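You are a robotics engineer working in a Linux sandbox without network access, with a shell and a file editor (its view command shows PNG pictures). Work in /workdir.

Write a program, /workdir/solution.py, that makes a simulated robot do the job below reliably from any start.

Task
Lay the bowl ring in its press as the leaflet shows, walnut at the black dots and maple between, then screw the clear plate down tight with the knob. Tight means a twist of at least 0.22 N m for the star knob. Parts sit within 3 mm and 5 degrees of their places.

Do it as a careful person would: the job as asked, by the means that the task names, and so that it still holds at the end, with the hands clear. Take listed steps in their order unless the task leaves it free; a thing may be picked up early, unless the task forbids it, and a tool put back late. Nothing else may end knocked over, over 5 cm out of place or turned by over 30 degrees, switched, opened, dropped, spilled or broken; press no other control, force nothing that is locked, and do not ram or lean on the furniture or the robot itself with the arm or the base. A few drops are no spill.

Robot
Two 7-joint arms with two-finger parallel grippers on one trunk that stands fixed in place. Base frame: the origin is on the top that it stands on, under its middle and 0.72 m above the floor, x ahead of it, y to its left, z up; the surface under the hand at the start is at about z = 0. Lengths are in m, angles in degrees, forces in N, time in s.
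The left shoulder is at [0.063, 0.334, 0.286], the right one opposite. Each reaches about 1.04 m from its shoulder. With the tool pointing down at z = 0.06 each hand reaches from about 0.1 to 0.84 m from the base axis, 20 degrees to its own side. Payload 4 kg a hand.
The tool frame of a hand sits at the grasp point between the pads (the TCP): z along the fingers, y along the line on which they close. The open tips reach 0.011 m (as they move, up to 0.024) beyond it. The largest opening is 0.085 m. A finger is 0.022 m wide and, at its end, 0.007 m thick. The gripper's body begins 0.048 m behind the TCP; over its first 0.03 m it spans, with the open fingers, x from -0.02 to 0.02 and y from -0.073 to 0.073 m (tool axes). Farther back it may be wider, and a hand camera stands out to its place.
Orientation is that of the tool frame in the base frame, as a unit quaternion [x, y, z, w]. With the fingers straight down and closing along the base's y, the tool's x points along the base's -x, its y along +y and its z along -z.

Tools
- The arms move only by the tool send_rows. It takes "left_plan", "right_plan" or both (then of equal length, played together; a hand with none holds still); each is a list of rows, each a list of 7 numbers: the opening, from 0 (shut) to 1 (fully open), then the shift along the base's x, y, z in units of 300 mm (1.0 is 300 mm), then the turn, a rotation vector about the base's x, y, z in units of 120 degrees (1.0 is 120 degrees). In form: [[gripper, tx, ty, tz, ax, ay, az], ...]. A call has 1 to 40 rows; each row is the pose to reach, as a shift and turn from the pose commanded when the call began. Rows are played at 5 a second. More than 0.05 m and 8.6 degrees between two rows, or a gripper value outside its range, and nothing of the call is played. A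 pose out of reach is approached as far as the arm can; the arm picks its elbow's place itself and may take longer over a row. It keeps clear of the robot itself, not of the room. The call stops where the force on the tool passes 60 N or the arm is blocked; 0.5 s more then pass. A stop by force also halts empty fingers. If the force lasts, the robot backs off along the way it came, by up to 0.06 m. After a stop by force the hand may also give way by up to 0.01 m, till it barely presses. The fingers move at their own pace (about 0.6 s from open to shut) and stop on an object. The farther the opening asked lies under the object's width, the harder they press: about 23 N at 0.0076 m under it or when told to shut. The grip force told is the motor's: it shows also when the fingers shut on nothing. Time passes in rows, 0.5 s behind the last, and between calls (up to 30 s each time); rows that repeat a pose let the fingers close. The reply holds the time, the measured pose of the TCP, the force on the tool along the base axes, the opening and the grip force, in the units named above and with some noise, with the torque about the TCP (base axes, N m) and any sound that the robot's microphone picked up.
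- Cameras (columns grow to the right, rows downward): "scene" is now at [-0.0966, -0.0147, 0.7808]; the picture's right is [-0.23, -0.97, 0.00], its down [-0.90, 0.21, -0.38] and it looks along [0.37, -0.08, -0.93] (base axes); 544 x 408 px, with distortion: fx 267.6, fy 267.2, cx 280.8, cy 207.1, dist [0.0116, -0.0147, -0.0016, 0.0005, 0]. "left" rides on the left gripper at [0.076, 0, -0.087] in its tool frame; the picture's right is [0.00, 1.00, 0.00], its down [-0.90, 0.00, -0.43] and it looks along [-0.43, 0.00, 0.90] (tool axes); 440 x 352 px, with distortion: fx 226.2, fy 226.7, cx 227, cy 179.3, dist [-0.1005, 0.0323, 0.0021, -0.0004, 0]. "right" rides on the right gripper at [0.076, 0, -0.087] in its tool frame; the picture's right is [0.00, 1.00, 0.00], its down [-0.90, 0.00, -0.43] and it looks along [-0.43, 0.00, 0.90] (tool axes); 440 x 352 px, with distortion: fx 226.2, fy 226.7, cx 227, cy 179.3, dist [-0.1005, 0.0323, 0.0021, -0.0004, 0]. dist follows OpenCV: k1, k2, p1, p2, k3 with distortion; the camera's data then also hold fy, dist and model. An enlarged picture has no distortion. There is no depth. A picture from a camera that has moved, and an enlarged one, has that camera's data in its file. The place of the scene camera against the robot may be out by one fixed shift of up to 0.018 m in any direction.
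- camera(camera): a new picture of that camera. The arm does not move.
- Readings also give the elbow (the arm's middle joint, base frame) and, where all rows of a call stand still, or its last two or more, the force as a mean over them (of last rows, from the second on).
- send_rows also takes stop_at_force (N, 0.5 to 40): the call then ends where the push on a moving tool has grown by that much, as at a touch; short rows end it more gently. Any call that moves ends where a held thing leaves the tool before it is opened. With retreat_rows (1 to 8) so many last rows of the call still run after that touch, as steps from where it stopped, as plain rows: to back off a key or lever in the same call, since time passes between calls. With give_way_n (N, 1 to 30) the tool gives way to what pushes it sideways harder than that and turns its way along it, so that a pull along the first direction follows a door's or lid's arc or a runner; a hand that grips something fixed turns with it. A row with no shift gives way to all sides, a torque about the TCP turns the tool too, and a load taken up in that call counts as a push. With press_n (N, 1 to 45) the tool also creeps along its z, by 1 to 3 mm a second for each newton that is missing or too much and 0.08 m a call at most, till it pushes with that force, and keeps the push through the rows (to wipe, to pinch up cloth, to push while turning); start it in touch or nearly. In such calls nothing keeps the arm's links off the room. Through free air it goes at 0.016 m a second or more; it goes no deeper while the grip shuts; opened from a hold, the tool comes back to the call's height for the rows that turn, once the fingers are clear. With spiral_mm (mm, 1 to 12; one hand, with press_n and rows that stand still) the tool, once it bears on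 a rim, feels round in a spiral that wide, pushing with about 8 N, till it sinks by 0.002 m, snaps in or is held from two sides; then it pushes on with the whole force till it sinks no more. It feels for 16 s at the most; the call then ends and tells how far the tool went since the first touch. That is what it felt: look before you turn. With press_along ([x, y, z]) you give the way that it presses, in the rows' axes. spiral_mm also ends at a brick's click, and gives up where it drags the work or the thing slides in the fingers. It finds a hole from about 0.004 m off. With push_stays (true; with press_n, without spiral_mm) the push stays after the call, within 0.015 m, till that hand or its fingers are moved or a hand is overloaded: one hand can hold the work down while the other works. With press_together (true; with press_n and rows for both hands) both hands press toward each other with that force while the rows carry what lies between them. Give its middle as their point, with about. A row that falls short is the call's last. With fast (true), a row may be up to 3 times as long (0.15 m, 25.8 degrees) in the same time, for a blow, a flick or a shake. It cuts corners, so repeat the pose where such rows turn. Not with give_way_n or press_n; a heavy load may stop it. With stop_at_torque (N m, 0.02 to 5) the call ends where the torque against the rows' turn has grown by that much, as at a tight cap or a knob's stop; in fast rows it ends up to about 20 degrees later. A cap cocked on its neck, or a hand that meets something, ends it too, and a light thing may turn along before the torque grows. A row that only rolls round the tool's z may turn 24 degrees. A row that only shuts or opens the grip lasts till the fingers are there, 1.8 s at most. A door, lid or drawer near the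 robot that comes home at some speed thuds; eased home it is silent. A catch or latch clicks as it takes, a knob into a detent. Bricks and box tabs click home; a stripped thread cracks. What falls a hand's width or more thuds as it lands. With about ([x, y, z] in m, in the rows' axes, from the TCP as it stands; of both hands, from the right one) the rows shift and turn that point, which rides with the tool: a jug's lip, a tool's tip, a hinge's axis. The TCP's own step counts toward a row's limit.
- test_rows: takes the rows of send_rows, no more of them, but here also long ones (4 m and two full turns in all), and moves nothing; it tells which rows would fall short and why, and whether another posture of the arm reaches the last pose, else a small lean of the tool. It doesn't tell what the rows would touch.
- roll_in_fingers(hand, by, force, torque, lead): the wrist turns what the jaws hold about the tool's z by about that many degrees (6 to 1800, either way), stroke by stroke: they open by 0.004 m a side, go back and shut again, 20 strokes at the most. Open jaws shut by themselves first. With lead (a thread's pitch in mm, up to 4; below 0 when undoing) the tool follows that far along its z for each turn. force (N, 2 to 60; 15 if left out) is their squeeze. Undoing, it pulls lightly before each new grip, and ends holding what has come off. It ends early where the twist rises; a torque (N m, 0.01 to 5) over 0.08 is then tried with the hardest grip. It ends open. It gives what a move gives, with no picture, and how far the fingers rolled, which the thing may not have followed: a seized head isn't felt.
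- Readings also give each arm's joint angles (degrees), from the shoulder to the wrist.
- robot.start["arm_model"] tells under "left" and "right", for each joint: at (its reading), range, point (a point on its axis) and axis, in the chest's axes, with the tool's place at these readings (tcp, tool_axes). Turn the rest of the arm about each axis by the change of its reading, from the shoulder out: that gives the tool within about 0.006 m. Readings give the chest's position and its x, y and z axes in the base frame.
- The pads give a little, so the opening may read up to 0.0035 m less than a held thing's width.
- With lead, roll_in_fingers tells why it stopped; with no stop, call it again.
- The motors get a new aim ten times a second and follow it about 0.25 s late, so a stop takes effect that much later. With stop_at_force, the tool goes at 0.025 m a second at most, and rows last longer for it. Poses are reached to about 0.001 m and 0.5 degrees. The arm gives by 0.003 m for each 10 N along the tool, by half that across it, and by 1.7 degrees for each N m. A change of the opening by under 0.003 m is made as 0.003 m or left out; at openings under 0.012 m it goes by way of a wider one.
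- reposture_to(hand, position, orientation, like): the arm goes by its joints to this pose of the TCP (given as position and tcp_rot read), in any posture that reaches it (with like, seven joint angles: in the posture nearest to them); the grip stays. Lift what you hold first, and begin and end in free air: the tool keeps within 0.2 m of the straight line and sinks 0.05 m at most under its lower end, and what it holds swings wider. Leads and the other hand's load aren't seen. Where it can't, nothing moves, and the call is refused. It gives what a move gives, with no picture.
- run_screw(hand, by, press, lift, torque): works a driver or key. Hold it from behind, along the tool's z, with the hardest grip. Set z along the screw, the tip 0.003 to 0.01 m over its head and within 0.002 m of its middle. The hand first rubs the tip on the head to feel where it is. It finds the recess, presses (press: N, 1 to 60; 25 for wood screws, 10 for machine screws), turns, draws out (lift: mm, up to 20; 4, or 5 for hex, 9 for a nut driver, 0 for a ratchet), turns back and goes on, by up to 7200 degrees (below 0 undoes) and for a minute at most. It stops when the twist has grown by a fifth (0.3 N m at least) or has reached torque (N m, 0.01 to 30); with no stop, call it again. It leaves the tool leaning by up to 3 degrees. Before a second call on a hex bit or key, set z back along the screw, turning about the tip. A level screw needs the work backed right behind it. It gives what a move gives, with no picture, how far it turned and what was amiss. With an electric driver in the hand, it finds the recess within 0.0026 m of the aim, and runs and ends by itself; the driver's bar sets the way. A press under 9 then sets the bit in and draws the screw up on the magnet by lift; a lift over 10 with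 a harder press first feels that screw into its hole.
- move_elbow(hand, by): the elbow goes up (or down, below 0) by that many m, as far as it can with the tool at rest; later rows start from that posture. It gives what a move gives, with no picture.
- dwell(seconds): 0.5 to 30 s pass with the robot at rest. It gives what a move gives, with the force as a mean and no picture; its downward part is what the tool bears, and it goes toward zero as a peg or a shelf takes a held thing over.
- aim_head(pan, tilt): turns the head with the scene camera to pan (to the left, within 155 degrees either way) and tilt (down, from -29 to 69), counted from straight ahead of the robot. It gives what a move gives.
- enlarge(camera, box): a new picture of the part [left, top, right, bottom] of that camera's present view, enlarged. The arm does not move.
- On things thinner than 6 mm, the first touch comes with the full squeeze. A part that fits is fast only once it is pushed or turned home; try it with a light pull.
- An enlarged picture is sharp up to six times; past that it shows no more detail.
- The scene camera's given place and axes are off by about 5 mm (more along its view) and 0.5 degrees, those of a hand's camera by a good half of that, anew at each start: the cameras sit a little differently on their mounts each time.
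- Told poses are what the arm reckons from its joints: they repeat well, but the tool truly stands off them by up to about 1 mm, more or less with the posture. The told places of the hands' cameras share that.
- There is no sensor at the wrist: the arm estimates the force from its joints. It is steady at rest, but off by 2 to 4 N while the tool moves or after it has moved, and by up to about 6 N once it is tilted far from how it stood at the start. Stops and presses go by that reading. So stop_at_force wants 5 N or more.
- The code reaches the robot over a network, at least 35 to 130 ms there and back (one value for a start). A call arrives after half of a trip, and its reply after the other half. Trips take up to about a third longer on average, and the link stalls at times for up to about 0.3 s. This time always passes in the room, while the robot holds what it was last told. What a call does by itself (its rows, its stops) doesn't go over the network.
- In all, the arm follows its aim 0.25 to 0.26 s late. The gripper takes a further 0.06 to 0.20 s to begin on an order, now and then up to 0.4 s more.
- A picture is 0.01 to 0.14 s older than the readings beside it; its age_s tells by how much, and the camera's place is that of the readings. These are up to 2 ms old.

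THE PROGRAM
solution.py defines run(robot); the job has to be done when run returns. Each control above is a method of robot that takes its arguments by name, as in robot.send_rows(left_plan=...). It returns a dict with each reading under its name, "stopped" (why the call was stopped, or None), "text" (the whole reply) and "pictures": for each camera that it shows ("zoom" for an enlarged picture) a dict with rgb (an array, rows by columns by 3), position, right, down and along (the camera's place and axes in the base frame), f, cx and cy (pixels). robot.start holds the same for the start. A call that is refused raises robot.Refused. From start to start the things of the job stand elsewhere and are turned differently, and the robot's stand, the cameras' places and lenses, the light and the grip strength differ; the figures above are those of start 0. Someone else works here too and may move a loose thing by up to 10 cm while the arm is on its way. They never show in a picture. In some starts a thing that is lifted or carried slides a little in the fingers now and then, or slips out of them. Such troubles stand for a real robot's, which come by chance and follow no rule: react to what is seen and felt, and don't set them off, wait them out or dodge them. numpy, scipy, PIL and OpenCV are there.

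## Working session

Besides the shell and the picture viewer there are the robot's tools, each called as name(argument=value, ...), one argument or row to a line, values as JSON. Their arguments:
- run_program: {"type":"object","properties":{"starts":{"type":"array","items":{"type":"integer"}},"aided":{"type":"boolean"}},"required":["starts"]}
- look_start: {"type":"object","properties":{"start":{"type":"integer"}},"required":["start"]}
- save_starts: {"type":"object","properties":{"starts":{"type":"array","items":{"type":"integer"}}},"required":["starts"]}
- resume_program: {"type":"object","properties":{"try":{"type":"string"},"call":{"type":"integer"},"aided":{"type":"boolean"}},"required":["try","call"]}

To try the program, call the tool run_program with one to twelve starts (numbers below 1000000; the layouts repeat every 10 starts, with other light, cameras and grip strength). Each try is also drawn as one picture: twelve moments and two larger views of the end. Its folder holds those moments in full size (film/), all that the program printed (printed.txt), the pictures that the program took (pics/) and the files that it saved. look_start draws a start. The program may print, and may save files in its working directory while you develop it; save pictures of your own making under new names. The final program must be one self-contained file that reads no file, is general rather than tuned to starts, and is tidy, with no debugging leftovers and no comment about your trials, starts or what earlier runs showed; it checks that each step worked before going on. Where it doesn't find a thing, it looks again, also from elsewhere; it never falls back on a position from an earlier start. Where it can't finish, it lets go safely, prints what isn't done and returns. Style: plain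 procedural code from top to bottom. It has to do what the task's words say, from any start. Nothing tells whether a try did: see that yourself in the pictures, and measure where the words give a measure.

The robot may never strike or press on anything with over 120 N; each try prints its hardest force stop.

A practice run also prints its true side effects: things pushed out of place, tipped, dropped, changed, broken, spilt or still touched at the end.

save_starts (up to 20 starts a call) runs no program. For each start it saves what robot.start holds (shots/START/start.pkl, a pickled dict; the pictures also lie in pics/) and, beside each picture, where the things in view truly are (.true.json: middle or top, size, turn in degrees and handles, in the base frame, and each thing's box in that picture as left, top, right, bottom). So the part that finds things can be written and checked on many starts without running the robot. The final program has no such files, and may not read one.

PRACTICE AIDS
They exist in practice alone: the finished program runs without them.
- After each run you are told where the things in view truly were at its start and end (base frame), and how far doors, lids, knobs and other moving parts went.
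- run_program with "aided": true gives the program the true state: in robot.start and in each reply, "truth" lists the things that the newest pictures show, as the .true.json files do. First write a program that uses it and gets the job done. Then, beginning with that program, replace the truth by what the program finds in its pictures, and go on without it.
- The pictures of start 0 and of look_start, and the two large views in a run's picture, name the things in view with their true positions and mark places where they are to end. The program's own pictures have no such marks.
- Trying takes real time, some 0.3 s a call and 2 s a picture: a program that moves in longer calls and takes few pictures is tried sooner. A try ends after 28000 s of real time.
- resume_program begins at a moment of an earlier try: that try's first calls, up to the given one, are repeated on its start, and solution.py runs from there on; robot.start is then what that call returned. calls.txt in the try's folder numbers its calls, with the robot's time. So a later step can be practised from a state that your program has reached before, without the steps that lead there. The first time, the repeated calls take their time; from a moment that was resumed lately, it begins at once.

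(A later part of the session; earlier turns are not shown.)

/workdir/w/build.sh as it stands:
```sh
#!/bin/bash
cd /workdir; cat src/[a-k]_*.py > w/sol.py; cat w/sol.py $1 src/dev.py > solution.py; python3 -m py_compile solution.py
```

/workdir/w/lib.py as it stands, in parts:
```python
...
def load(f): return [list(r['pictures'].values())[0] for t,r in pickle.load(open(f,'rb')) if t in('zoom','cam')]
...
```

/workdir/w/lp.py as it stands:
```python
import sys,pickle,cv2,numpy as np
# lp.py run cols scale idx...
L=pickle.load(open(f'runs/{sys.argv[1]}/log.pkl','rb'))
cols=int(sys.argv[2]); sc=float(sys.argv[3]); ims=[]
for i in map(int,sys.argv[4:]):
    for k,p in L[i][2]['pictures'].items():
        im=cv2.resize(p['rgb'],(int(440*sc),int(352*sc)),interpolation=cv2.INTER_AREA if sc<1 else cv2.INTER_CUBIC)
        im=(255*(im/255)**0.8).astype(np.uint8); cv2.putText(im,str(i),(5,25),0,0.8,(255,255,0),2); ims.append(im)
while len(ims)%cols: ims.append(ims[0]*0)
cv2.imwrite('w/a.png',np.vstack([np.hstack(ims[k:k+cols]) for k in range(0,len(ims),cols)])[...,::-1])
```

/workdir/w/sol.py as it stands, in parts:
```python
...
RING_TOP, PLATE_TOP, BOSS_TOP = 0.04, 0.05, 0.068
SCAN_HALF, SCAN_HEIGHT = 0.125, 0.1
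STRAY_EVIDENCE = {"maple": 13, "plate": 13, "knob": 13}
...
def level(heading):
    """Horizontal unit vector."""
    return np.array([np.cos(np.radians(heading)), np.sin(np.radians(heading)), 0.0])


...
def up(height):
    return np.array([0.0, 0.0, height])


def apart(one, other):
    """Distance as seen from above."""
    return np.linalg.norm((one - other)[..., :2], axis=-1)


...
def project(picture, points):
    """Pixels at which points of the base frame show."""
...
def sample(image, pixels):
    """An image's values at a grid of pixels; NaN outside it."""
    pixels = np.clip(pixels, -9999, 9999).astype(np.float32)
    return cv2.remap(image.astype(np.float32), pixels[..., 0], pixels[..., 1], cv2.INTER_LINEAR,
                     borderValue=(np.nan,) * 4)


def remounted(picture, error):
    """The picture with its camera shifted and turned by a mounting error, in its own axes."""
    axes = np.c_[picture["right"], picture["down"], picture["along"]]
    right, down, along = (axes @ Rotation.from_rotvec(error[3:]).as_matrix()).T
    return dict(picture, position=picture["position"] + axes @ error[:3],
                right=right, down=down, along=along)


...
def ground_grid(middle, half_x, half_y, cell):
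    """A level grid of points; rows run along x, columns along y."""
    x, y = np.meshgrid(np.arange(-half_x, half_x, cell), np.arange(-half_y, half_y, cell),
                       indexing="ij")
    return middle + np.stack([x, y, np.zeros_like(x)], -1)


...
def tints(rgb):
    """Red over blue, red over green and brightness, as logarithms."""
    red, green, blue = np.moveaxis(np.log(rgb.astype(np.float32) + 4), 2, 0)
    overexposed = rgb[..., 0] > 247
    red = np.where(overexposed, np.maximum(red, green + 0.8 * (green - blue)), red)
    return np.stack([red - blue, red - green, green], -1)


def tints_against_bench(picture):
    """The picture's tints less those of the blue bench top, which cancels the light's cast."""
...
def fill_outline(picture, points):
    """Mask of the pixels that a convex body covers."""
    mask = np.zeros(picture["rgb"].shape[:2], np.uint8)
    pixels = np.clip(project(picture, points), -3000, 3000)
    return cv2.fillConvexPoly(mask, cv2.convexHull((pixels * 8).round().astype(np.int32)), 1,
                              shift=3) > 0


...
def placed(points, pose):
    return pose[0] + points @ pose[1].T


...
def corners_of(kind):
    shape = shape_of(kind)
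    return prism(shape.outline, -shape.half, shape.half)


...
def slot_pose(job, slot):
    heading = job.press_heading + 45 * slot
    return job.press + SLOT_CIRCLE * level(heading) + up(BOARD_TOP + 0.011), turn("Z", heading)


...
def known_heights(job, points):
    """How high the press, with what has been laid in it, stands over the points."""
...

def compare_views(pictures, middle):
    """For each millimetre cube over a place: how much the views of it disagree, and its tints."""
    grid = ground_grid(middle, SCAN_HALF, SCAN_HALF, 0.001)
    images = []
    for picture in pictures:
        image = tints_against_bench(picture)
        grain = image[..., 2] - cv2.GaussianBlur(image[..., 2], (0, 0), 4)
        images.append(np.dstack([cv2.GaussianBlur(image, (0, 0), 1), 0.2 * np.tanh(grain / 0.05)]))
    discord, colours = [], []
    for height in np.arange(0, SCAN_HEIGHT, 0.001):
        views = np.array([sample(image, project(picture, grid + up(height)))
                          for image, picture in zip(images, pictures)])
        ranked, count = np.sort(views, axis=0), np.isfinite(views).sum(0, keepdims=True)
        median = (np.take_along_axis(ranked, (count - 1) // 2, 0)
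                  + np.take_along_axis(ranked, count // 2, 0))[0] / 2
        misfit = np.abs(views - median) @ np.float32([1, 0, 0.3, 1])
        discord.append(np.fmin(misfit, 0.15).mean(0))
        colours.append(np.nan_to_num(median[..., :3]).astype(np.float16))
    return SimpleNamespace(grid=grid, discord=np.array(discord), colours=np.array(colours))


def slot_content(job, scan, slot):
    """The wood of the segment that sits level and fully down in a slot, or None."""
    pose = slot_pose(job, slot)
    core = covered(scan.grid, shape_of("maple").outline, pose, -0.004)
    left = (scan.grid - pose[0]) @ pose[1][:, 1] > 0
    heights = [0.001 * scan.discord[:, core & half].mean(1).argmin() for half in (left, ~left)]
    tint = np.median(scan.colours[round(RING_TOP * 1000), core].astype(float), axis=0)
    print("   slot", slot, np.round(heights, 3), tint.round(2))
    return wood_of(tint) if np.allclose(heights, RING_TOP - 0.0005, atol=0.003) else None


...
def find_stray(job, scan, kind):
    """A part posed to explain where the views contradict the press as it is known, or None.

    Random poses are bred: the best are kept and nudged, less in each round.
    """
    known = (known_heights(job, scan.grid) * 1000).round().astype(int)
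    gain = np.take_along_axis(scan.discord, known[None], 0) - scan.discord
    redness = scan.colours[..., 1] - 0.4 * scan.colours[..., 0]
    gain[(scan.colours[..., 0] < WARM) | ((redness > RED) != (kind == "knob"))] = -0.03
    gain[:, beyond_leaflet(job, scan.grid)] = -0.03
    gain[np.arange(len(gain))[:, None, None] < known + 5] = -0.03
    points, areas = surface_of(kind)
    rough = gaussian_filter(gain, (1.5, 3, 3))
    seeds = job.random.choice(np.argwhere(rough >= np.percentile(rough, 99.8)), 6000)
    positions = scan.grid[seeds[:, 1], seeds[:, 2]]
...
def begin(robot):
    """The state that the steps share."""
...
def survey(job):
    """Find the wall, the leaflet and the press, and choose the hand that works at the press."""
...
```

```bash
cd /workdir; grep -vE '^   #' runs/024_start0/printed.txt | cut -c1-220; grep -n -B32 -m1 'no room' runs/024_start0/printed.txt | cut -c1-200
```

```text
calibrated 4 [0.20908, -0.14951, -0.17046, 0.00402, 0.00078, 0.00371, -0.00049, 0.00201, 0.00042] 0.75
   look scene walnut [ 0.062 -0.248] ('walnut', array([ 0.0631, -0.2469,  0.011 ]), np.float64(76.7), array([0., 0., 1.]), np.float64(0.66), [('walnut', 0.34)])
   look scene maple [0.13  0.009] ('maple', array([0.1296, 0.008 , 0.011 ]), np.float64(30.8), array([0., 0., 1.]), np.float64(0.7), [])
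   look scene walnut [ 0.205 -0.005] None
   look scene walnut [ 0.196 -0.295] ('walnut', array([ 0.1986, -0.2942,  0.011 ]), np.float64(-198.3), array([0., 0., 1.]), np.float64(0.7), [('walnut', 0.37), ('walnut', 0.41), ('walnut', 0.33)])
   look scene walnut [ 0.3  -0.27] None
   look scene plate [0.196 0.233] ('plate', array([0.1941, 0.2312, 0.019 ]), np.float64(-94.3), array([0., 0., 1.]), np.float64(0.72), [('maple', 0.29)])
   look scene maple [0.14  0.012] None
   look scene walnut [ 0.208 -0.006] ('walnut', array([ 0.2066, -0.0057,  0.011 ]), np.float64(-204.1), array([0., 0., 1.]), np.float64(0.65), [('walnut', 0.38), ('walnut', 0.35)])
   look scene maple [0.269 0.089] None
   look scene maple [0.281 0.101] ('maple', array([0.2809, 0.1028, 0.011 ]), np.float64(-152.4), array([0., 0., 1.]), np.float64(0.74), [('maple', 0.38)])
   look scene walnut [ 0.313 -0.269] ('walnut', array([ 0.3158, -0.2684,  0.011 ]), np.float64(72.9), array([0., 0., 1.]), np.float64(0.69), [('walnut', 0.36)])
   look scene maple [ 0.363 -0.172] None
   look scene maple [ 0.362 -0.157] ('maple', array([ 0.3608, -0.1596,  0.011 ]), np.float64(-84.4), array([0., 0., 1.]), np.float64(0.68), [('maple', 0.42)])
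grasp walnut left 0 [-0.41 -0.91  0.  ] 0.028 True 0.0 1.6
   look left walnut [ 0.206 -0.005] ('walnut', array([ 0.2068, -0.0043,  0.011 ]), np.float64(-205.1), array([0., 0., 1.]), np.float64(0.7), [('walnut', 0.44), ('walnut', 0.42)])
   fence 0.0588
   first 0.007
   depth 0.0074
grasp walnut left 0 [-0.31 -0.95  0.  ] 0.028 True 0.0 2.9
   look left knob [ 0.145 -0.39 ] None
   look left walnut [ 0.195 -0.292] ('walnut', array([ 0.1955, -0.2913,  0.011 ]), np.float64(-198.9), array([0., 0., 1.]), np.float64(0.71), [('walnut', 0.42)])
   fence 0.0592
   first 0.0069
   depth 0.007
grasp walnut left 0 [-0.96  0.29  0.  ] 0.028 True 0.0 0.6
   look left walnut [ 0.312 -0.266] ('walnut', array([ 0.3121, -0.2674,  0.011 ]), np.float64(72.0), array([0., 0., 1.]), np.float64(0.73), [('walnut', 0.39)])
   look left maple [ 0.36  -0.177] None
   set aside at [ 0.25  -0.32   0.011] [0. 0. 1.]
grasp walnut left 0 [-0.53  0.85  0.  ] 0.028 True 0.0 0.5
   look left walnut [ 0.25  -0.319] ('walnut', array([ 0.249 , -0.3202,  0.011 ]), np.float64(32.0), array([0., 0., 1.]), np.float64(0.72), [])
   fence 0.0588
   first 0.0073
   depth 0.0073
grasp walnut left 39 [-0.97  0.23  0.  ] 0.028 False 0.0 9.1
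   look left walnut [ 0.06  -0.243] ('walnut', array([ 0.0606, -0.2418,  0.011 ]), np.float64(76.2), array([0., 0., 1.]), np.float64(0.71), [('walnut', 0.38)])
   set aside at [0.35  0.2   0.011] [0. 0. 1.]
grasp walnut left 0 [0.99 0.11 0.  ] 0.028 True 0.0 0.5
   look left walnut [0.35 0.2 ] ('walnut', array([0.349 , 0.2012, 0.011 ]), np.float64(-84.1), array([0., 0., 1.]), np.float64(0.71), [('walnut', 0.42)])
   fence 0.0587
   first 0.0071
   depth 0.0068
grasp maple left 0 [-1.  -0.1 -0. ] 0.028 True 0.0 1.1
   look left maple [ 0.361 -0.159] ('maple', array([ 0.3588, -0.1603,  0.011 ]), np.float64(-85.3), array([0., 0., 1.]), np.float64(0.75), [('maple', 0.4)])
   fence 0.0592
   first 0.0073
   depth 0.0071
grasp maple left 0 [ 0.51 -0.86 -0.  ] 0.028 True 0.0 2.4
   look left maple [0.131 0.011] ('maple', array([0.1307, 0.0103, 0.011 ]), np.float64(29.7), array([0., 0., 1.]), np.float64(0.77), [])
   fence 0.0587
   first 0.0074
   depth 0.0073
grasp maple left 0 [ 0.46 -0.89  0.  ] 0.028 True 0.0 0.5
   look left maple [0.283 0.102] ('maple', array([0.282 , 0.1027, 0.011 ]), np.float64(-152.9), array([0., 0., 1.]), np.float64(0.75), [])
   fence 0.0591
   first 0.0076
   depth 0.0074
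   look scene walnut [0.589 0.292] None
   look right knob [ 0.145 -0.397] ('knob', array([ 0.1459, -0.3991,  0.0165]), np.float64(-40.5), array([0., 0., 1.]), np.float64(0.77), [('knob', 0.32), ('knob', 0.7), ('knob', 0.64), ('knob', 0.71), ('knob', 0.24), ('
   look right maple [ 0.214 -0.504] ('maple', array([ 0.2154, -0.5041,  0.011 ]), np.float64(78.3), array([0., 0., 1.]), np.float64(0.75), [])
grasp maple right 13 [ 0.98 -0.2  -0.  ] 0.028 False 0.0 7.2
   look right knob [ 0.144 -0.417] None
   look right maple [ 0.211 -0.511] ('maple', array([ 0.2119, -0.5101,  0.011 ]), np.float64(78.3), array([0., 0., 1.]), np.float64(0.76), [])
   set aside at [ 0.25  -0.32   0.011] [-0. -0.  1.]
grasp maple left 0 [ 0.31 -0.95 -0.  ] 0.028 True 0.0 1.1
   look left maple [ 0.246 -0.321] ('maple', array([ 0.2459, -0.3206,  0.011 ]), np.float64(-161.6), array([0., 0., 1.]), np.float64(0.74), [])
   fence 0.0592
   first 0.0072
   depth 0.0075
   slot 0 [0.04 0.04] [ 0.83  0.44 -0.43]
   slot 1 [0.041 0.041] [0.64 0.24 0.52]
   slot 2 [0.04 0.04] [ 0.71  0.39 -0.23]
   slot 3 [0.041 0.041] [0.6  0.24 0.61]
   slot 4 [0.04 0.04] [ 0.75  0.42 -0.22]
   slot 5 [0.04  0.041] [0.66 0.25 0.48]
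   slot 6 [0.041 0.041] [ 0.71  0.39 -0.29]
   slot 7 [0.041 0.041] [0.64 0.25 0.58]
stray maple [ 0.155 -0.094  0.039] [ 0.73 -0.68  0.  ] 14.0
grasp maple left 0 [0.68 0.73 0.  ] 0.05 False 0.0 7.3
Mishap: the maple did not come along.
   slot 0 [0.04 0.04] [ 0.86  0.44 -0.45]
   slot 1 [0.041 0.041] [0.63 0.24 0.5 ]
   slot 2 [0.041 0.041] [ 0.74  0.4  -0.24]
   slot 3 [0.041 0.041] [0.6  0.24 0.6 ]
   slot 4 [0.041 0.041] [ 0.75  0.42 -0.26]
   slot 5 [0.041 0.041] [0.66 0.25 0.47]
   slot 6 [0.041 0.041] [ 0.76  0.41 -0.35]
   slot 7 [0.041 0.041] [0.63 0.25 0.57]
stray maple [ 0.155 -0.093  0.043] [-0.36  0.93  0.03] 7.4
grasp plate right 0 [ 1.   -0.07  0.  ] 0.036 False 0.0 5.5
   look right plate [0.196 0.223] ('plate', array([0.1956, 0.2272, 0.019 ]), np.float64(-93.4), array([0., 0., 1.]), np.float64(0.73), [('maple', 0.32)])
Mishap: the plate did not come along.
   look scene plate [0.284 0.274] ('plate', array([0.2811, 0.2714, 0.019 ]), np.float64(-86.2), array([0., 0., 1.]), np.float64(0.74), [('maple', 0.28)])
   look scene walnut [0.386 0.373] None
   look scene walnut [0.589 0.292] None
grasp plate right 0 [ 0.32 -0.95 -0.  ] 0.036 False 0.0 5.5
   look right plate [0.279 0.269] ('plate', array([0.2826, 0.2705, 0.019 ]), np.float64(-87.5), array([0., 0., 1.]), np.float64(0.76), [('maple', 0.35)])
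Mishap: there is no room to put the plate down.
Mishap: there is no room to put the plate down.
Mishap: there is no room to put the plate down.
Mishap: there is no room to put the plate down.
Mishap: there is no room to put the plate down.
Mishap: there is no room to put the plate down.
Mishap: there is no room to put the plate down.
Mishap: there is no room to put the plate down.
Mishap: there is no room to put the plate down.
Mishap: there is no room to put the plate down.
Mishap: there is no room to put the plate down.
Mishap: there is no room to put the plate down.
Giving up: the plate is not on; the knob is not tight.
Mishap: there is no room to put the plate down.
   set aside at [0.23  0.08  0.019] [0. 0. 1.]
real 600
335-   #245 repos 485.6s r [0.1664, -0.2012, 0.2997] [0.8, 0.1, -1.7] 0.0491 0.0 [54, -19, 2, 122, 1, 76, 7]
336-   #246 repos 489.2s r [0.1939, 0.2318, 0.1253] [-1.2, 1.4, 0.1] 0.0491 0.0 [75, 45, -1, 72, 1, 62, 8]
337-   #247 enlarge 
338-   look right plate [0.196 0.223] ('plate', array([0.1956, 0.2272, 0.019 ]), np.float64(-93.4), array([0., 0., 1.]), np.float64(0.73), [('maple', 0.32)])
339-   #248 send_ 490.9s r [0.1955, 0.2273, 0.0633] [-0.7, -0.3, -1.2] 0.0491 0.0 [75, 49, -2, 76, 1, 54, 8]
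340-   #249 send_ 492.5s r [0.1954, 0.2272, 0.0377] [-0.6, -0.6, 0.3] 0.0491 0.0 [75, 51, -2, 77, 2, 50, 8]
341-   #250 send_ 494.1s r [0.1954, 0.2272, 0.0376] [-0.6, -0.5, 0.2] 0.0128 0.0 [75, 51, -2, 77, 2, 50, 8]
342-Mishap: the plate did not come along.
343-   #251 send_ 495.5s r [0.1954, 0.2272, 0.0376] [-0.6, -0.6, 0.2] 0.0248 0.1 [75, 51, -2, 77, 2, 50, 8]
344-   #252 send_ 497.0s r [0.1956, 0.2271, 0.125] [0.5, 1.4, -1.6] 0.0248 0.1 [74, 45, -2, 73, 2, 61, 8]
345-   #253 repos 501.2s r [0.3593, -0.2416, 0.2502] [0.7, 1.7, 0.1] 0.0248 0.2 [0, 5, -16, 112, 1, 62, 1]
346-   #254 repos 504.7s r [0.1235, -0.4597, 0.2821] [-0.4, -0.8, -2.1] 0.0248 0.1 [-62, -22, 1, 127, 0, 74, 8]
347-   #255 repos 507.0s r [0.0596, -0.6925, 0.2679] [-0.6, 1.7, -1.7] 0.0248 0.1 [-88, 9, 2, 103, 0, 66, 1]
348-   #256 camera 
349-   #257 enlarge 
350-   look scene plate [0.284 0.274] ('plate', array([0.2811, 0.2714, 0.019 ]), np.float64(-86.2), array([0., 0., 1.]), np.float64(0.74), [('maple', 0.28)])
351-   look scene walnut [0.386 0.373] None
352-   #258 enlarge 
353-   look scene walnut [0.589 0.292] None
354-   #259 enlarge 
355-grasp plate right 0 [ 0.32 -0.95 -0.  ] 0.036 False 0.0 5.5
356-   #260 send_ 509.4s r [0.0597, -0.6924, 0.2678] [0.1, 1.9, -3.4] 0.0488 0.0 [-88, 9, 2, 103, 0, 66, 0]
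357-   #261 repos 511.8s r [0.1787, -0.4565, 0.1925] [-0.7, -1.2, 0.3] 0.0488 0.1 [-76, -10, -23, 138, -5, 50, -27]
358-   #262 repos 516.6s r [0.3709, -0.1645, 0.188] [-0.8, -0.1, -0.7] 0.0488 0.1 [13, 15, -18, 113, 6, 51, -14]
359-   #263 repos 520.0s r [0.2812, 0.272, 0.125] [-0.8, -1.0, -1.2] 0.0488 0.1 [69, 54, 0, 53, 0, 72, -50]
360-   #264 enlarge 
361-   look right plate [0.279 0.269] ('plate', array([0.2826, 0.2705, 0.019 ]), np.float64(-87.5), array([0., 0., 1.]), np.float64(0.76), [('maple', 0.35)])
362-   #265 send_ 521.6s r [0.2831, 0.2703, 0.0639] [-1.7, 0.5, 0.4] 0.0488 0.0 [69, 57, 0, 57, 0, 64, -51]
363-   #266 send_ 523.2s r [0.2824, 0.2701, 0.0379] [-1.2, 0.7, -1.4] 0.0488 0.1 [69, 59, 0, 58, 0, 61, -51]
364-   #267 send_ 524.8s r [0.2824, 0.2701, 0.0381] [-0.9, 0.4, -0.7] 0.0347 22.8 [69, 59, 0, 58, 0, 61, -51]
365-   #268 send_ 526.4s r [0.2821, 0.2707, 0.1358] [-0.8, 0.1, -4.1] 0.0347 22.3 [69, 53, 0, 52, 0, 73, -51]
366-   #269 camera 
367:Mishap: there is no room to put the plate down.
```

View /workdir/runs/024_start0/film.png

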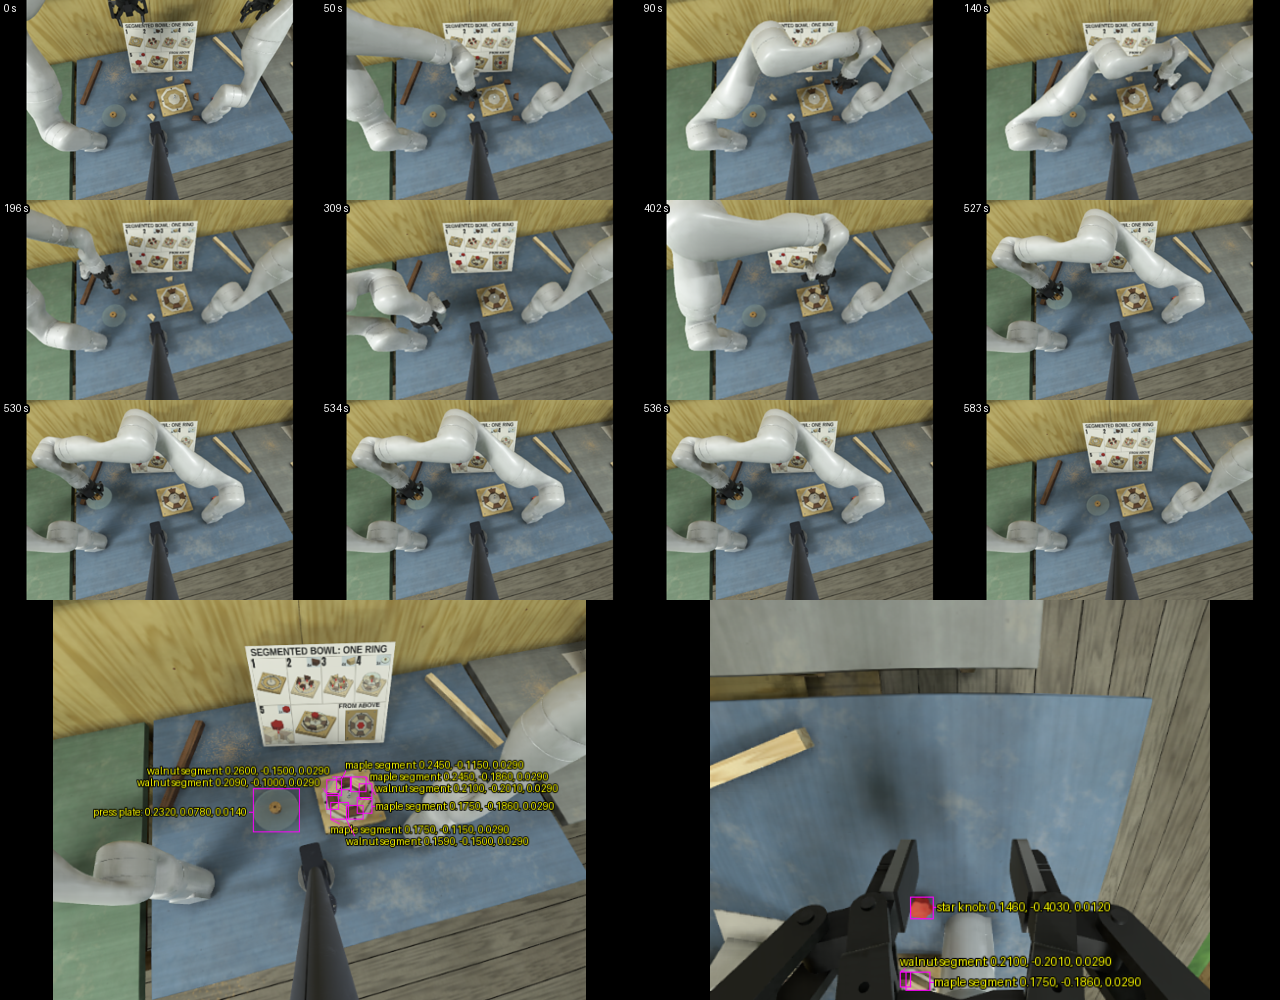

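```bash
cd /workdir; grep -n -B24 -m1 'slot 0' runs/024_start0/printed.txt | cut -c1-150; grep -n -A12 -m1 'stray' runs/024_start0/printed.txt | cut -c1-250; grep -h stray runs/0{13,14,15,16,17,24}*/printed.txt; cat w/t6.py | head -40
```

```text
266-   #200 send_ 384.5s l [0.248, -0.1885, 0.0848] [-0.2, 0.2, -0.2] 0.0281 23.0 [70, 45, 0, 81, 0, 53, -114]
267-   #201 send_ 386.6s l [0.2475, -0.1882, 0.0592] [-0.3, 0.9, 1.2] 0.0281 22.9 [70, 47, 0, 82, -1, 50, -113] stopped in row 2 (left hand): the forc
268-   fence 0.0592
269-   #202 send_ 387.3s l [0.2438, -0.1841, 0.0596] [0.4, 0.7, -0.8] 0.0281 23.0 [70, 46, 0, 83, -1, 49, -114]
270-   #203 send_ 388.8s l [0.2445, -0.1853, 0.052] [0.5, 1.0, 0.5] 0.0281 22.5 [70, 47, 0, 83, -1, 48, -114] stopped in row 1 (left hand): the force 
271-   first 0.0072
272-   #204 send_ 393.3s l [0.2446, -0.1863, 0.0517] [0.6, 0.6, 6.4] 0.0281 23.3 [70, 47, 1, 83, -1, 48, -114]
273-   depth 0.0075
274-   #205 send_ 394.1s l [0.2446, -0.1863, 0.0517] [1.1, 0.3, 5.7] 0.0281 23.3 [70, 47, 1, 83, -1, 48, -114]
275-   #206 send_ 395.9s l [0.2445, -0.1862, 0.0517] [0.4, 0.1, 0.4] 0.034 0.0 [70, 47, 1, 83, -1, 49, -114]
276-   #207 send_ 397.2s l [0.2442, -0.1845, 0.1229] [0.4, 1.4, -1.2] 0.034 0.1 [70, 41, 1, 80, -1, 58, -113]
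277-   #208 send_ 398.8s l [0.2442, -0.1847, 0.1229] [0.2, 1.3, -1.2] 0.0851 0.0 [70, 41, 1, 80, -1, 58, -113]
278-   #209 repos 402.0s l [0.2089, -0.17, 0.1846] [0.2, -0.1, -1.3] 0.0851 0.1 [74, 34, 1, 81, 0, 63, -162]
279-   #210 enlarge 
280-   #211 repos 405.7s l [0.192, -0.1593, 0.1846] [-0.1, 0.1, -0.1] 0.0851 0.1 [74, 32, 0, 84, 0, 62, -104]
281-   #212 enlarge 
282-   #213 repos 408.3s l [0.192, -0.1396, 0.1851] [0.1, 0.2, -1.0] 0.0851 0.0 [73, 30, 0, 88, 0, 60, -69]
283-   #214 enlarge 
284-   #215 repos 412.2s l [0.2088, -0.1295, 0.1848] [-0.2, -1.6, -0.3] 0.0851 0.0 [70, 30, -1, 89, 1, 60, -7]
285-   #216 enlarge 
286-   #217 repos 416.2s l [0.2263, -0.1393, 0.1851] [-0.3, 0.6, -0.2] 0.0851 0.1 [69, 31, 0, 86, 0, 61, 54]
287-   #218 enlarge 
288-   #219 repos 419.9s l [0.2263, -0.159, 0.1854] [0.3, 0.3, -0.9] 0.0851 0.0 [69, 34, -3, 82, 1, 63, 112]
289-   #220 enlarge 
290:   slot 0 [0.04 0.04] [ 0.83  0.44 -0.43]
298:stray maple [ 0.155 -0.094  0.039] [ 0.73 -0.68  0.  ] 14.0
299-grasp maple left 0 [0.68 0.73 0.  ] 0.05 False 0.0 7.3
300-   #221 send_ 425.6s l [0.2263, -0.1593, 0.1845] [0.0, 0.3, -0.2] 0.0632 0.0 [69, 34, -3, 82, 1, 63, 112]
301-   #222 repos 428.0s l [0.1544, -0.0943, 0.1316] [-0.5, 0.1, 0.1] 0.0632 0.1 [74, 29, -4, 103, 3, 47, 143]
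302-   #223 send_ 428.9s l [0.1543, -0.094, 0.1115] [-0.2, 1.1, 0.0] 0.0632 0.1 [74, 31, -4, 104, 3, 44, 142]
303-   #224 send_ 431.5s l [0.1546, -0.0941, 0.0617] [-0.3, -0.1, 0.4] 0.0632 0.1 [75, 36, -3, 107, 3, 36, 143]
304-   #225 send_ 433.1s l [0.1545, -0.0943, 0.0614] [-0.4, 0.1, 0.4] 0.0131 0.0 [75, 36, -3, 107, 3, 36, 143]
305-Mishap: the maple did not come along.
306-   #226 send_ 434.6s l [0.1545, -0.0942, 0.0614] [-0.4, 0.2, 0.3] 0.0252 0.1 [75, 36, -3, 107, 3, 36, 143]
307-   #227 send_ 436.0s l [0.1546, -0.0944, 0.1253] [-0.5, -0.1, -1.1] 0.0252 0.1 [73, 29, -5, 104, 3, 46, 142]
308-   #228 send_ 437.8s l [0.1545, -0.0945, 0.125] [-0.4, -0.1, -1.3] 0.0851 0.0 [73, 29, -5, 104, 3, 46, 142]
309-   #229 repos 439.6s l [0.2093, -0.1697, 0.1846] [-0.5, -0.4, -1.1] 0.0851 0.0 [62, 36, -18, 80, 12, 65, 162]
310-   #230 enlarge 
stray [0.356 0.032 0.011] [ 0.04 -0.01 -1.  ] 15.4
stray [0.346 0.03  0.011] [ 0.06  0.02 -1.  ] 18.5
stray [0.248 0.214 0.031] [-1.   -0.   -0.04] -1.2
stray [0.248 0.214 0.031] [-1.   -0.01 -0.03] -1.3
stray [0.34  0.018 0.012] [-0.01 -0.    1.  ] 8.8
stray [0.247 0.213 0.031] [-1.    0.    0.05] -2.8
stray [0.25  0.213 0.036] [-1.   -0.01 -0.  ] -0.9
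stray [0.254 0.205 0.043] [ 0.43 -0.9  -0.03] 2.6
stray maple [ 0.155 -0.094  0.039] [ 0.73 -0.68  0.  ] 14.0
stray maple [ 0.155 -0.093  0.043] [-0.36  0.93  0.03] 7.4
stray maple [0.254 0.206 0.043] [-0.94  0.35 -0.  ] 0.8
import sys,pickle,json,time; sys.path.insert(0,'w')
from sol import *
np.set_printoptions(precision=2,suppress=True,linewidth=200)
K={'walnut segment':'walnut','maple segment':'maple','press plate':'plate','star knob':'knob'}
for k in range(20):
    s=pickle.load(open(f'shots/{k}/start.pkl','rb')); pic=s['pictures']['scene']
    job=SimpleNamespace(press=find_press(pic),press_heading=0); job.wall,job.leaflet=find_room(pic)
    tr=[t for t in json.load(open(f'shots/{k}/pics/000_scene.true.json'))['things'] if t['name'] in K]
    t0=time.time(); parts=spot_parts(job,pic); out=[]
    for p in parts:
        d=[np.linalg.norm(p.position[:2]-t['centre'][:2]) for t in tr]; j=int(np.argmin(d)) if d else 0
        if d and d[j]<0.03:
            t=tr.pop(j)
            if K[t['name']]!=p.kind: out.append(f"WRONG {t['name']} {p.kind} {p.tint}")
        else: out.append(f"extra {p.kind} {p.position[:2]} {p.tint}")
    print(k,len(parts),round(time.time()-t0,2),out,'missed',[(t['name'][:5],t['centre'][:2]) for t in tr])
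L=pickle.load(open('runs/010_start5/log.pkl','rb'))
pic=L[0][2]['pictures']['scene']; job=SimpleNamespace(press=np.array([0.31,0.15,0]),press_heading=0); job.wall,job.leaflet=find_room(pic)
tr=[t for t in L[0][2]['truth'] if t['name'] in K]
for i in (4,26,48):
    pic=L[i][2]['pictures']['zoom']
    for p in spot_parts(job,pic):
        t0=time.time();f=locate_part(job,pic,p); t=min(tr,key=lambda t:np.linalg.norm(p.position[:2]-t['centre'][:2]))
        print(i,p.kind,p.tint,t['name'],f and ((f.position[:2]-t['centre'][:2])*1000,wrap(heading_of(f.axes[:,0])-t['yaw']-90).round(1),f.flat,f.fit.round(2)),round(time.time()-t0,2))
R=None
for i,(n,kw,r) in enumerate(L):
    if 'right_position' in r: P=np.array(r['right_position']); R=Rotation.from_quat(r['right_tcp_rot']).as_matrix()
    if i in (10,12,14,19,32,34,36,41,54,56,58,63):
        pic=r['pictures']['zoom']; t0=time.time()
        pic=remounted(pic,np.array([-1.76e-3,-0.31e-3,1.37e-3,0.003,0.0003,0.0005]))
        A=np.c_[R[:,1],np.cross(-R[:,2],R[:,1]),-R[:,2]]
        pose,fit=fit_edges(pic,'maple',(P+R[:,2]*0.025,A),[R[:,0],R[:,2]],R[:,1],0.008)
        print(i,(pose[0]-P)@R*1000,Rotation.from_matrix(pose[1]@A.T).as_rotvec(degrees=True)@R,fit.round(2),round(time.time()-t0,2))
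```

```bash
cd /workdir; python3 w/lp.py 024_start0 3 1.1 210 212 214 216 218 220
```

```text
(no output)
```

View /workdir/w/a.png

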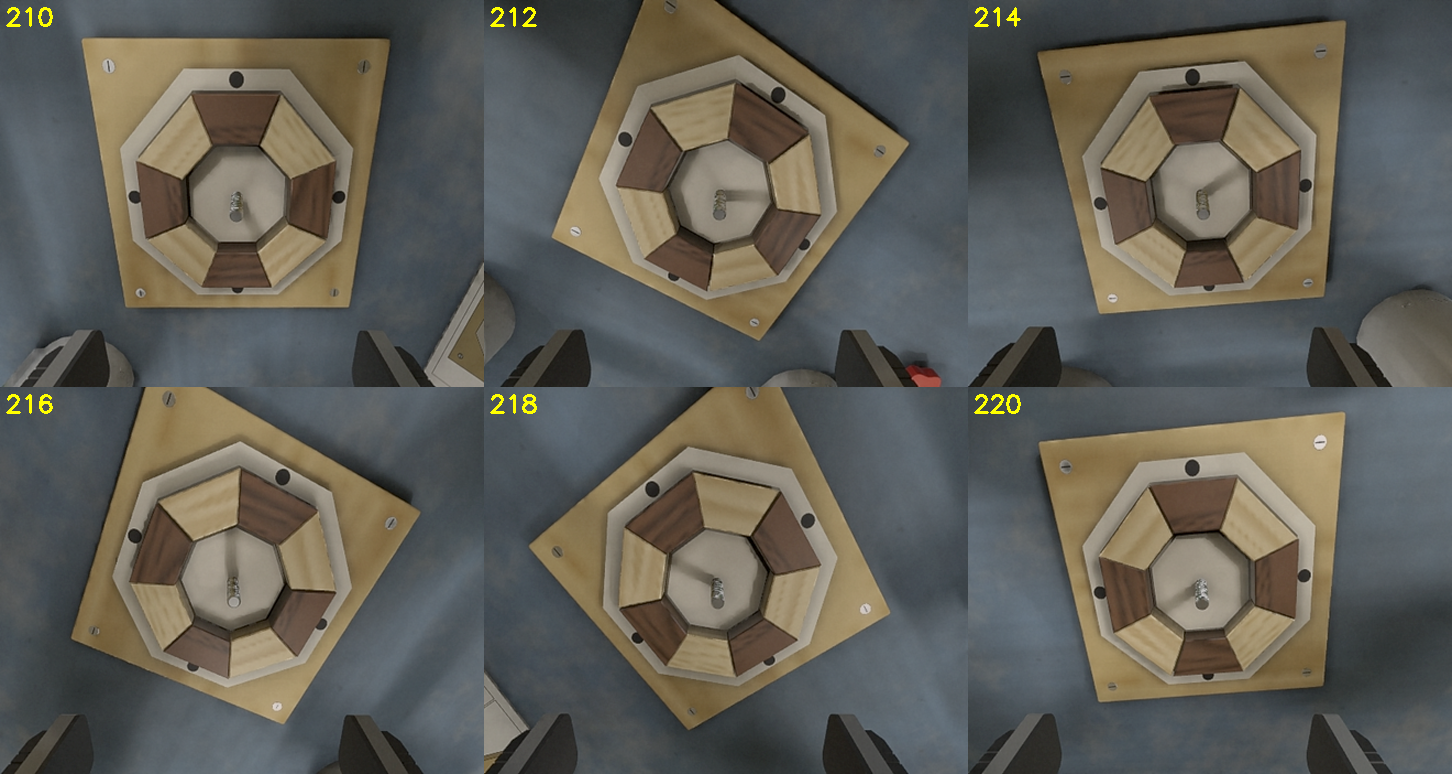

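```bash
cd /workdir; cat w/t8.py; cat w/mvs.py | head -30; for r in runs/01[2-7]*; do echo $r; grep -n -E 'stray|slot 0' $r/printed.txt | cut -c1-120; done
```

```text
import sys,pickle,json,time; sys.path.insert(0,'w')
from sol import *
np.set_printoptions(precision=2,suppress=True,linewidth=200)
ims=[]
for k,c in ((5,(0.109,-0.115)),(13,(0.16,0.412)),(17,(0.182,0.436)),(19,(0.241,0.403)),(19,(0.361,0.472)),(9,(0.2,0.55))):
    s=pickle.load(open(f'shots/{k}/start.pkl','rb')); pic=s['pictures']['scene']
    T=tints_against_bench(pic); u,v=project(pic,np.array([*c,0.02])).round().astype(int)
    w=T[v-3:v+4,u-3:u+4].reshape(-1,3); print(k,np.median(w[w[:,0]>np.median(w[:,0])],axis=0))
    ims.append(cv2.resize(pic['rgb'][v-25:v+25,u-25:u+25],None,fx=5,fy=5,interpolation=cv2.INTER_CUBIC))
cv2.imwrite('w/a.png',np.hstack(ims)[...,::-1])
import sys,pickle,json,time; sys.path.insert(0,'w')
from sol import *
np.set_printoptions(precision=3,suppress=True,linewidth=200)
L=pickle.load(open('runs/014_start4/log.pkl','rb'))
found=np.array([0.2116, 0.1498, -0.2503, 0.0004, -0.0028, -0.0008, -0.0029, 0.0015, 0.0005])
job=SimpleNamespace(press=np.array([*found[:2],0]),press_heading=found[2],laid=set(),plate_on=False,random=np.random.default_rng(0))
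for ids in ((123,125,127,129,131,133,135,137),(123,127,131,135)):
    pics=[remounted(L[i][2]['pictures']['zoom'],found[3:]) for i in ids]
    t=time.time(); scan=compare_views(pics,job.press); print(time.time()-t)
    job.laid={k for k in range(8) if slot_content(job,scan,k)}
    print(job.laid)
    for it in range(4):
        t=time.time(); f=find_stray(job,scan,'maple'); print(f.position,'y',f.axes[:,1],round(heading_of(f.axes[:,1])),'tilt',np.degrees(np.arccos(f.axes[2,2])).round(),f.evidence.round(1),round(time.time()-t,1))
        scan.discord[:,np.linalg.norm((scan.grid-f.position)[...,:2],axis=2)<0.033]=0
    for k in ('plate','knob'):
        f=find_stray(job,compare_views(pics,job.press),k); print(k,f.position,f.evidence)
runs/012_start4
runs/012_start7
runs/013_start4
runs/014_start4
runs/015_start7
runs/016_start7
runs/017_start5
71:   slot 0 [0.016 0.018] [0.73 0.26 0.46]
79:stray [0.356 0.032 0.011] [ 0.04 -0.01 -1.  ] 15.4
103:   slot 0 [0.021 0.021] [0.73 0.26 0.47]
111:stray [0.346 0.03  0.011] [ 0.06  0.02 -1.  ] 18.5
135:   slot 0 [0.017 0.019] [0.73 0.26 0.45]
143:stray [0.248 0.214 0.031] [-1.   -0.   -0.04] -1.2
243:   slot 0 [0.041 0.039] [ 0.77  0.42 -0.27]
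251:stray [0.248 0.214 0.031] [-1.   -0.01 -0.03] -1.3
285:   slot 0 [0.04  0.038] [ 0.77  0.42 -0.27]
293:stray [0.34  0.018 0.012] [-0.01 -0.    1.  ] 8.8
326:   slot 0 [0.039 0.039] [ 0.76  0.42 -0.27]
334:stray [0.247 0.213 0.031] [-1.    0.    0.05] -2.8
491:   slot 0 [0.038 0.041] [ 0.78  0.42 -0.28]
499:stray [0.25  0.213 0.036] [-1.   -0.01 -0.  ] -0.9
607:   slot 0 [0.04  0.039] [ 0.77  0.42 -0.28]
615:stray [0.254 0.205 0.043] [ 0.43 -0.9  -0.03] 2.6
```

```bash
cd /workdir; cat > w/ed.py <<'EOF'
def sub(f,a,b):
    f='/workdir/src/'+f
    s=open(f).read(); assert s.count(a)==1,(f,a,s.count(a)); open(f,'w').write(s.replace(a,b))
EOF
python3 - <<'EOF'
import sys; sys.path.insert(0,'w')
from ed import sub
s=open('src/f_scan.py').read()
a=s.index('def compare_views'); b=s.index('def slot_content')
s=s[:a]+'''def misfits_at(scan, points):
    """How far each view of the points is off the median one, NaN if unseen; and that median."""
    views = np.array([sample(image, project(picture, points))
                      for image, picture in zip(scan.images, scan.pictures)])
    ranked, count = np.sort(views, axis=0), np.isfinite(views).sum(0, keepdims=True)
    median = (np.take_along_axis(ranked, (count - 1) // 2, 0)
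              + np.take_along_axis(ranked, count // 2, 0))[0] / 2
    return np.abs(views - median) @ np.float32([1, 0, 0.3, 1]), median


def compare_views(pictures, middle):
    """For each millimetre cube over a place: how much the views of it disagree, and its tints."""
    scan = SimpleNamespace(grid=ground_grid(middle, SCAN_HALF, SCAN_HALF, 0.001), pictures=pictures,
                           images=[])
    for picture in pictures:
        image = tints_against_bench(picture)
        grain = image[..., 2] - cv2.GaussianBlur(image[..., 2], (0, 0), 4)
        scan.images.append(np.dstack([cv2.GaussianBlur(image, (0, 0), 1),
                                      0.2 * np.tanh(grain / 0.05)]))
    discord, colours = [], []
    for height in np.arange(0, SCAN_HEIGHT, 0.001):
        misfits, median = misfits_at(scan, scan.grid + up(height))
        discord.append(np.fmin(misfits, MISFIT_CAP).mean(0))
        colours.append(np.nan_to_num(median[..., :3]).astype(np.float16))
    scan.discord, scan.colours = np.array(discord), np.array(colours)
    return scan


def known_discord(job, scan, heights):
    """How much the views disagree about the press as it is known, where its ring hides none."""
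    surface = scan.grid + heights[..., None] * up(1)
    ring = [placed(corners_of("maple"), slot_pose(job, slot)) for slot in job.laid]
    counted = np.ones((len(scan.pictures), *heights.shape))
    for k, picture in enumerate(scan.pictures):
        for segment in ring:
            behind = sample(fill_outline(picture, segment), project(picture, surface)) > 0
            counted[k, behind & (heights < RING_TOP)] = 0
    misfits = np.fmin(misfits_at(scan, surface)[0], MISFIT_CAP)
    return np.sum(misfits * counted, axis=0) / np.maximum(counted.sum(0), 1)


'''+s[b:]
open('src/f_scan.py','w').write(s)
sub('f_scan.py','gain = np.take_along_axis(scan.discord, known[None], 0) - scan.discord','gain = np.float32(known_discord(job, scan, known / 1000)) - scan.discord')
sub('a_head.py','SCAN_HALF, SCAN_HEIGHT = 0.125, 0.1','SCAN_HALF, SCAN_HEIGHT, MISFIT_CAP = 0.125, 0.1, 0.15')
EOF
w/build.sh src/x0.py
cat > w/scans.py <<'EOF'
# collect all-round scans from runs into w/scans/<run>_<n>.pkl
import sys,pickle,os,re; sys.path.insert(0,'w')
from sol import *
os.makedirs('w/scans',exist_ok=True)
for run_ in sys.argv[1:]:
    L=pickle.load(open(f'runs/{run_}/log.pkl','rb')); lines=open(f'runs/{run_}/printed.txt').read().split('\n')
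    line=[l for l in lines if l.startswith('calibrated')][0]; found=np.array(eval(line[line.index('['):line.index(']')+1]))
    job=begin(SimpleNamespace(start=L[0][2])); survey(job)
    for k,l in enumerate(lines):
        if l.startswith('   slot 0'):
            ids=[]; j=k-1
            while re.match(r'\s+#\d+ (enlarge|repos)',lines[j]):
                if 'enlarge' in lines[j]: ids.append(int(lines[j].split()[0][1:]))
                j-=1
            pics=[remounted(L[i][2]['pictures']['zoom'],found[3:]) for i in ids[::-1]]
            pickle.dump((found,pics,job.leaflet),open(f'w/scans/{run_}_{ids[0]}.pkl','wb')); print(run_,ids)
EOF
python3 w/scans.py 017_start5 024_start0 024_start1
python3 - <<'EOF'
import sys,pickle; sys.path.insert(0,'w')
from sol import *
L=pickle.load(open('runs/014_start4/log.pkl','rb'))
found=np.array([0.2116, 0.1498, -0.2503, 0.0004, -0.0028, -0.0008, -0.0029, 0.0015, 0.0005])
pics=[remounted(L[i][2]['pictures']['zoom'],found[3:]) for i in (123,125,127,131,133,135)]
pickle.dump((found,pics,SimpleNamespace(middle=np.array([1.,0,0]),normal=level(0),half_width=0.2)),open('w/scans/014_start4_135.pkl','wb'))
EOF
cat > w/t16.py <<'EOF'
import sys,pickle,glob,io,contextlib; sys.path.insert(0,'w')
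import sol
from sol import *
for f in sys.argv[1:] or sorted(glob.glob('w/scans/*.pkl')):
    found,pics,leaf=pickle.load(open(f,'rb'))
    job=SimpleNamespace(press=np.array([*found[:2],0]),press_heading=found[2],laid=set(),plate_on=False,random=np.random.default_rng(0),leaflet=leaf)
    scan=compare_views(pics,job.press)
    with contextlib.redirect_stdout(io.StringIO()): job.laid={k for k in range(8) if slot_content(job,scan,k)}
    print(f,job.laid)
    for it in range(3):
        s=find_stray(job,scan,'maple')
        if s is None: break
        scan.discord[:,apart(scan.grid,s.position)<0.033]=0.15
    find_stray(job,scan,'plate'); find_stray(job,scan,'knob')
EOF
time python3 w/t16.py
```

```text
017_start5 [45, 43, 41, 39, 37, 35]
017_start5 [66, 64, 62, 60, 58, 56]
017_start5 [87, 85, 83, 81, 79, 77]
017_start5 [162, 160, 158, 156, 154, 152]
017_start5 [189, 187, 185, 183, 181, 179]
017_start5 [215, 213, 211, 209, 207, 205]
017_start5 [335, 333, 331, 329, 327, 325]
017_start5 [432, 430, 428, 426, 424, 422]
024_start0 [220, 218, 216, 214, 212, 210]
024_start0 [240, 238, 236, 234, 232, 230]
024_start1 [255, 253, 251, 249, 247, 245]
w/scans/014_start4_135.pkl {0, 3, 4}
stray maple [0.224 0.11  0.036] [ 0.87  0.49 -0.09] 70.9
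stray maple [0.141 0.093 0.032] [ 0.34  0.3  -0.89] 31.2
stray maple [0.159 0.204 0.038] [-0.69  0.72  0.04] 8.0
stray plate [0.149 0.211 0.034] [ 0.7  -0.71 -0.04] 10.9
stray knob [0.317 0.09  0.067] [-1. -0. -0.] -8.0
w/scans/017_start5_162.pkl {0, 2, 4}
stray maple [0.248 0.213 0.031] [-0.71  0.71  0.04] -0.9
stray plate [0.249 0.212 0.034] [-0.69  0.73  0.04] 4.4
stray knob [0.413 0.056 0.038] [-0.92  0.39 -0.  ] -12.9
w/scans/017_start5_189.pkl {0, 2, 4}
stray maple [0.248 0.213 0.031] [ 0.7  -0.71 -0.04] -3.9
stray plate [0.336 0.02  0.017] [-0.44  0.45  0.78] 8.2
stray knob [0.409 0.062 0.041] [-0.97 -0.23  0.  ] -13.0
w/scans/017_start5_215.pkl {0, 2, 4}
stray maple [0.248 0.214 0.031] [ 0.71 -0.7  -0.02] -3.1
stray plate [0.249 0.212 0.034] [ 0.7  -0.71 -0.04] 3.5
stray knob [0.411 0.061 0.04 ] [-1.   -0.04  0.  ] -12.9
w/scans/017_start5_335.pkl {0, 1, 2, 3, 4, 5, 6, 7}
stray maple [0.248 0.213 0.031] [-0.71  0.71  0.05] -1.1
stray plate [0.25  0.212 0.034] [-0.71  0.71  0.04] 3.6
stray knob [0.414 0.086 0.064] [-1. -0. -0.] -9.5
w/scans/017_start5_432.pkl {0, 1, 2, 3, 4, 5, 6, 7}
stray maple [0.254 0.206 0.043] [-0.33  0.94  0.04] 0.7
stray plate [0.25  0.212 0.034] [-0.69  0.72  0.04] 4.1
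stray knob [0.414 0.059 0.042] [ 0.87 -0.5  -0.  ] -13.3
w/scans/017_start5_45.pkl set()
stray maple [0.355 0.033 0.01 ] [0.   0.01 1.  ] 15.5
stray maple [0.249 0.215 0.031] [-0.71  0.71  0.02] -4.8
stray plate [0.25  0.213 0.034] [-0.7   0.71  0.01] 1.9
stray knob [0.412 0.062 0.04 ] [-0.97  0.26  0.  ] -13.3
w/scans/017_start5_66.pkl set()
stray maple [0.345 0.029 0.012] [-0.04 -0.04 -1.  ] 18.5
stray maple [0.25  0.215 0.032] [ 0.71 -0.7  -0.06] -1.6
stray plate [0.248 0.211 0.034] [ 0.7  -0.71 -0.05] 4.1
stray knob [0.409 0.082 0.064] [0.93 0.36 0.  ] -8.9
w/scans/017_start5_87.pkl set()
stray maple [0.248 0.214 0.032] [ 0.71 -0.71 -0.02] -2.0
stray plate [0.249 0.211 0.034] [ 0.71 -0.71 -0.04] 4.3
stray knob [0.411 0.062 0.041] [-0.99  0.1  -0.  ] -12.9
w/scans/024_start0_220.pkl {0, 1, 2, 3, 4, 5, 6, 7}
stray maple [ 0.155 -0.094  0.039] [ 0.72 -0.69  0.  ] 14.1
stray maple [ 0.272 -0.087  0.032] [0.7  0.71 0.07] -2.4
stray plate [ 0.267 -0.085  0.035] [-0.72 -0.7  -0.06] 1.3
stray knob [ 0.189 -0.056  0.075] [ 1.   -0.06  0.  ] -16.0
w/scans/024_start0_240.pkl {0, 1, 2, 3, 4, 5, 6, 7}
stray maple [ 0.154 -0.093  0.042] [ 0.38 -0.93 -0.02] 7.4
stray plate [ 0.148 -0.088  0.034] [ 0.71 -0.71 -0.06] 10.6
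stray knob [ 0.324 -0.069  0.052] [-0.2   0.98 -0.  ] -16.0
w/scans/024_start1_255.pkl {0, 1, 2, 3, 4, 5, 6, 7}
stray maple [0.254 0.098 0.043] [-0.71 -0.7   0.  ] 4.9
stray plate [0.249 0.212 0.034] [ 0.71 -0.7  -0.06] 8.9
stray knob [0.36  0.229 0.077] [ 0.21  0.98 -0.  ] -16.0
real	1m19.533s
user	1m38.268s
sys	0m4.973s
```

```bash
cd /workdir; cat > w/t17.py <<'EOF'
import sys,pickle,glob,io,contextlib; sys.path.insert(0,'w')
from sol import *
rows=[]
for f in sys.argv[1:]:
    found,pics,leaf=pickle.load(open(f,'rb'))
    job=SimpleNamespace(press=np.array([*found[:2],0]),press_heading=found[2],laid=set(),plate_on=False,random=np.random.default_rng(0),leaflet=leaf)
    scan=compare_views(pics,job.press)
    with contextlib.redirect_stdout(io.StringIO()): job.laid={k for k in range(8) if slot_content(job,scan,k)}
    H=known_heights(job,scan.grid); K=(H*1000).round().astype(int)
    kd=known_discord(job,scan,H); old=np.take_along_axis(scan.discord,K[None],0)[0]
    g=lambda a,s: cv2.applyColorMap(np.uint8(np.clip(a/s,0,1)*255),cv2.COLORMAP_VIRIDIS)
    col=np.take_along_axis(scan.colours[...,0].astype(float),K[None],0)[0]
    rows.append(np.hstack([g(old,0.15),g(kd,0.15),g(scan.discord[50],0.15),g(col,1.2),g(scan.colours[50,...,0].astype(float),1.2)]))
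cv2.imwrite('w/a.png',cv2.resize(np.vstack(rows),None,fx=1.3,fy=1.3))
EOF
python3 w/t17.py w/scans/024_start0_220.pkl w/scans/024_start1_255.pkl w/scans/014_start4_135.pkl
```

```text
(no output)
```

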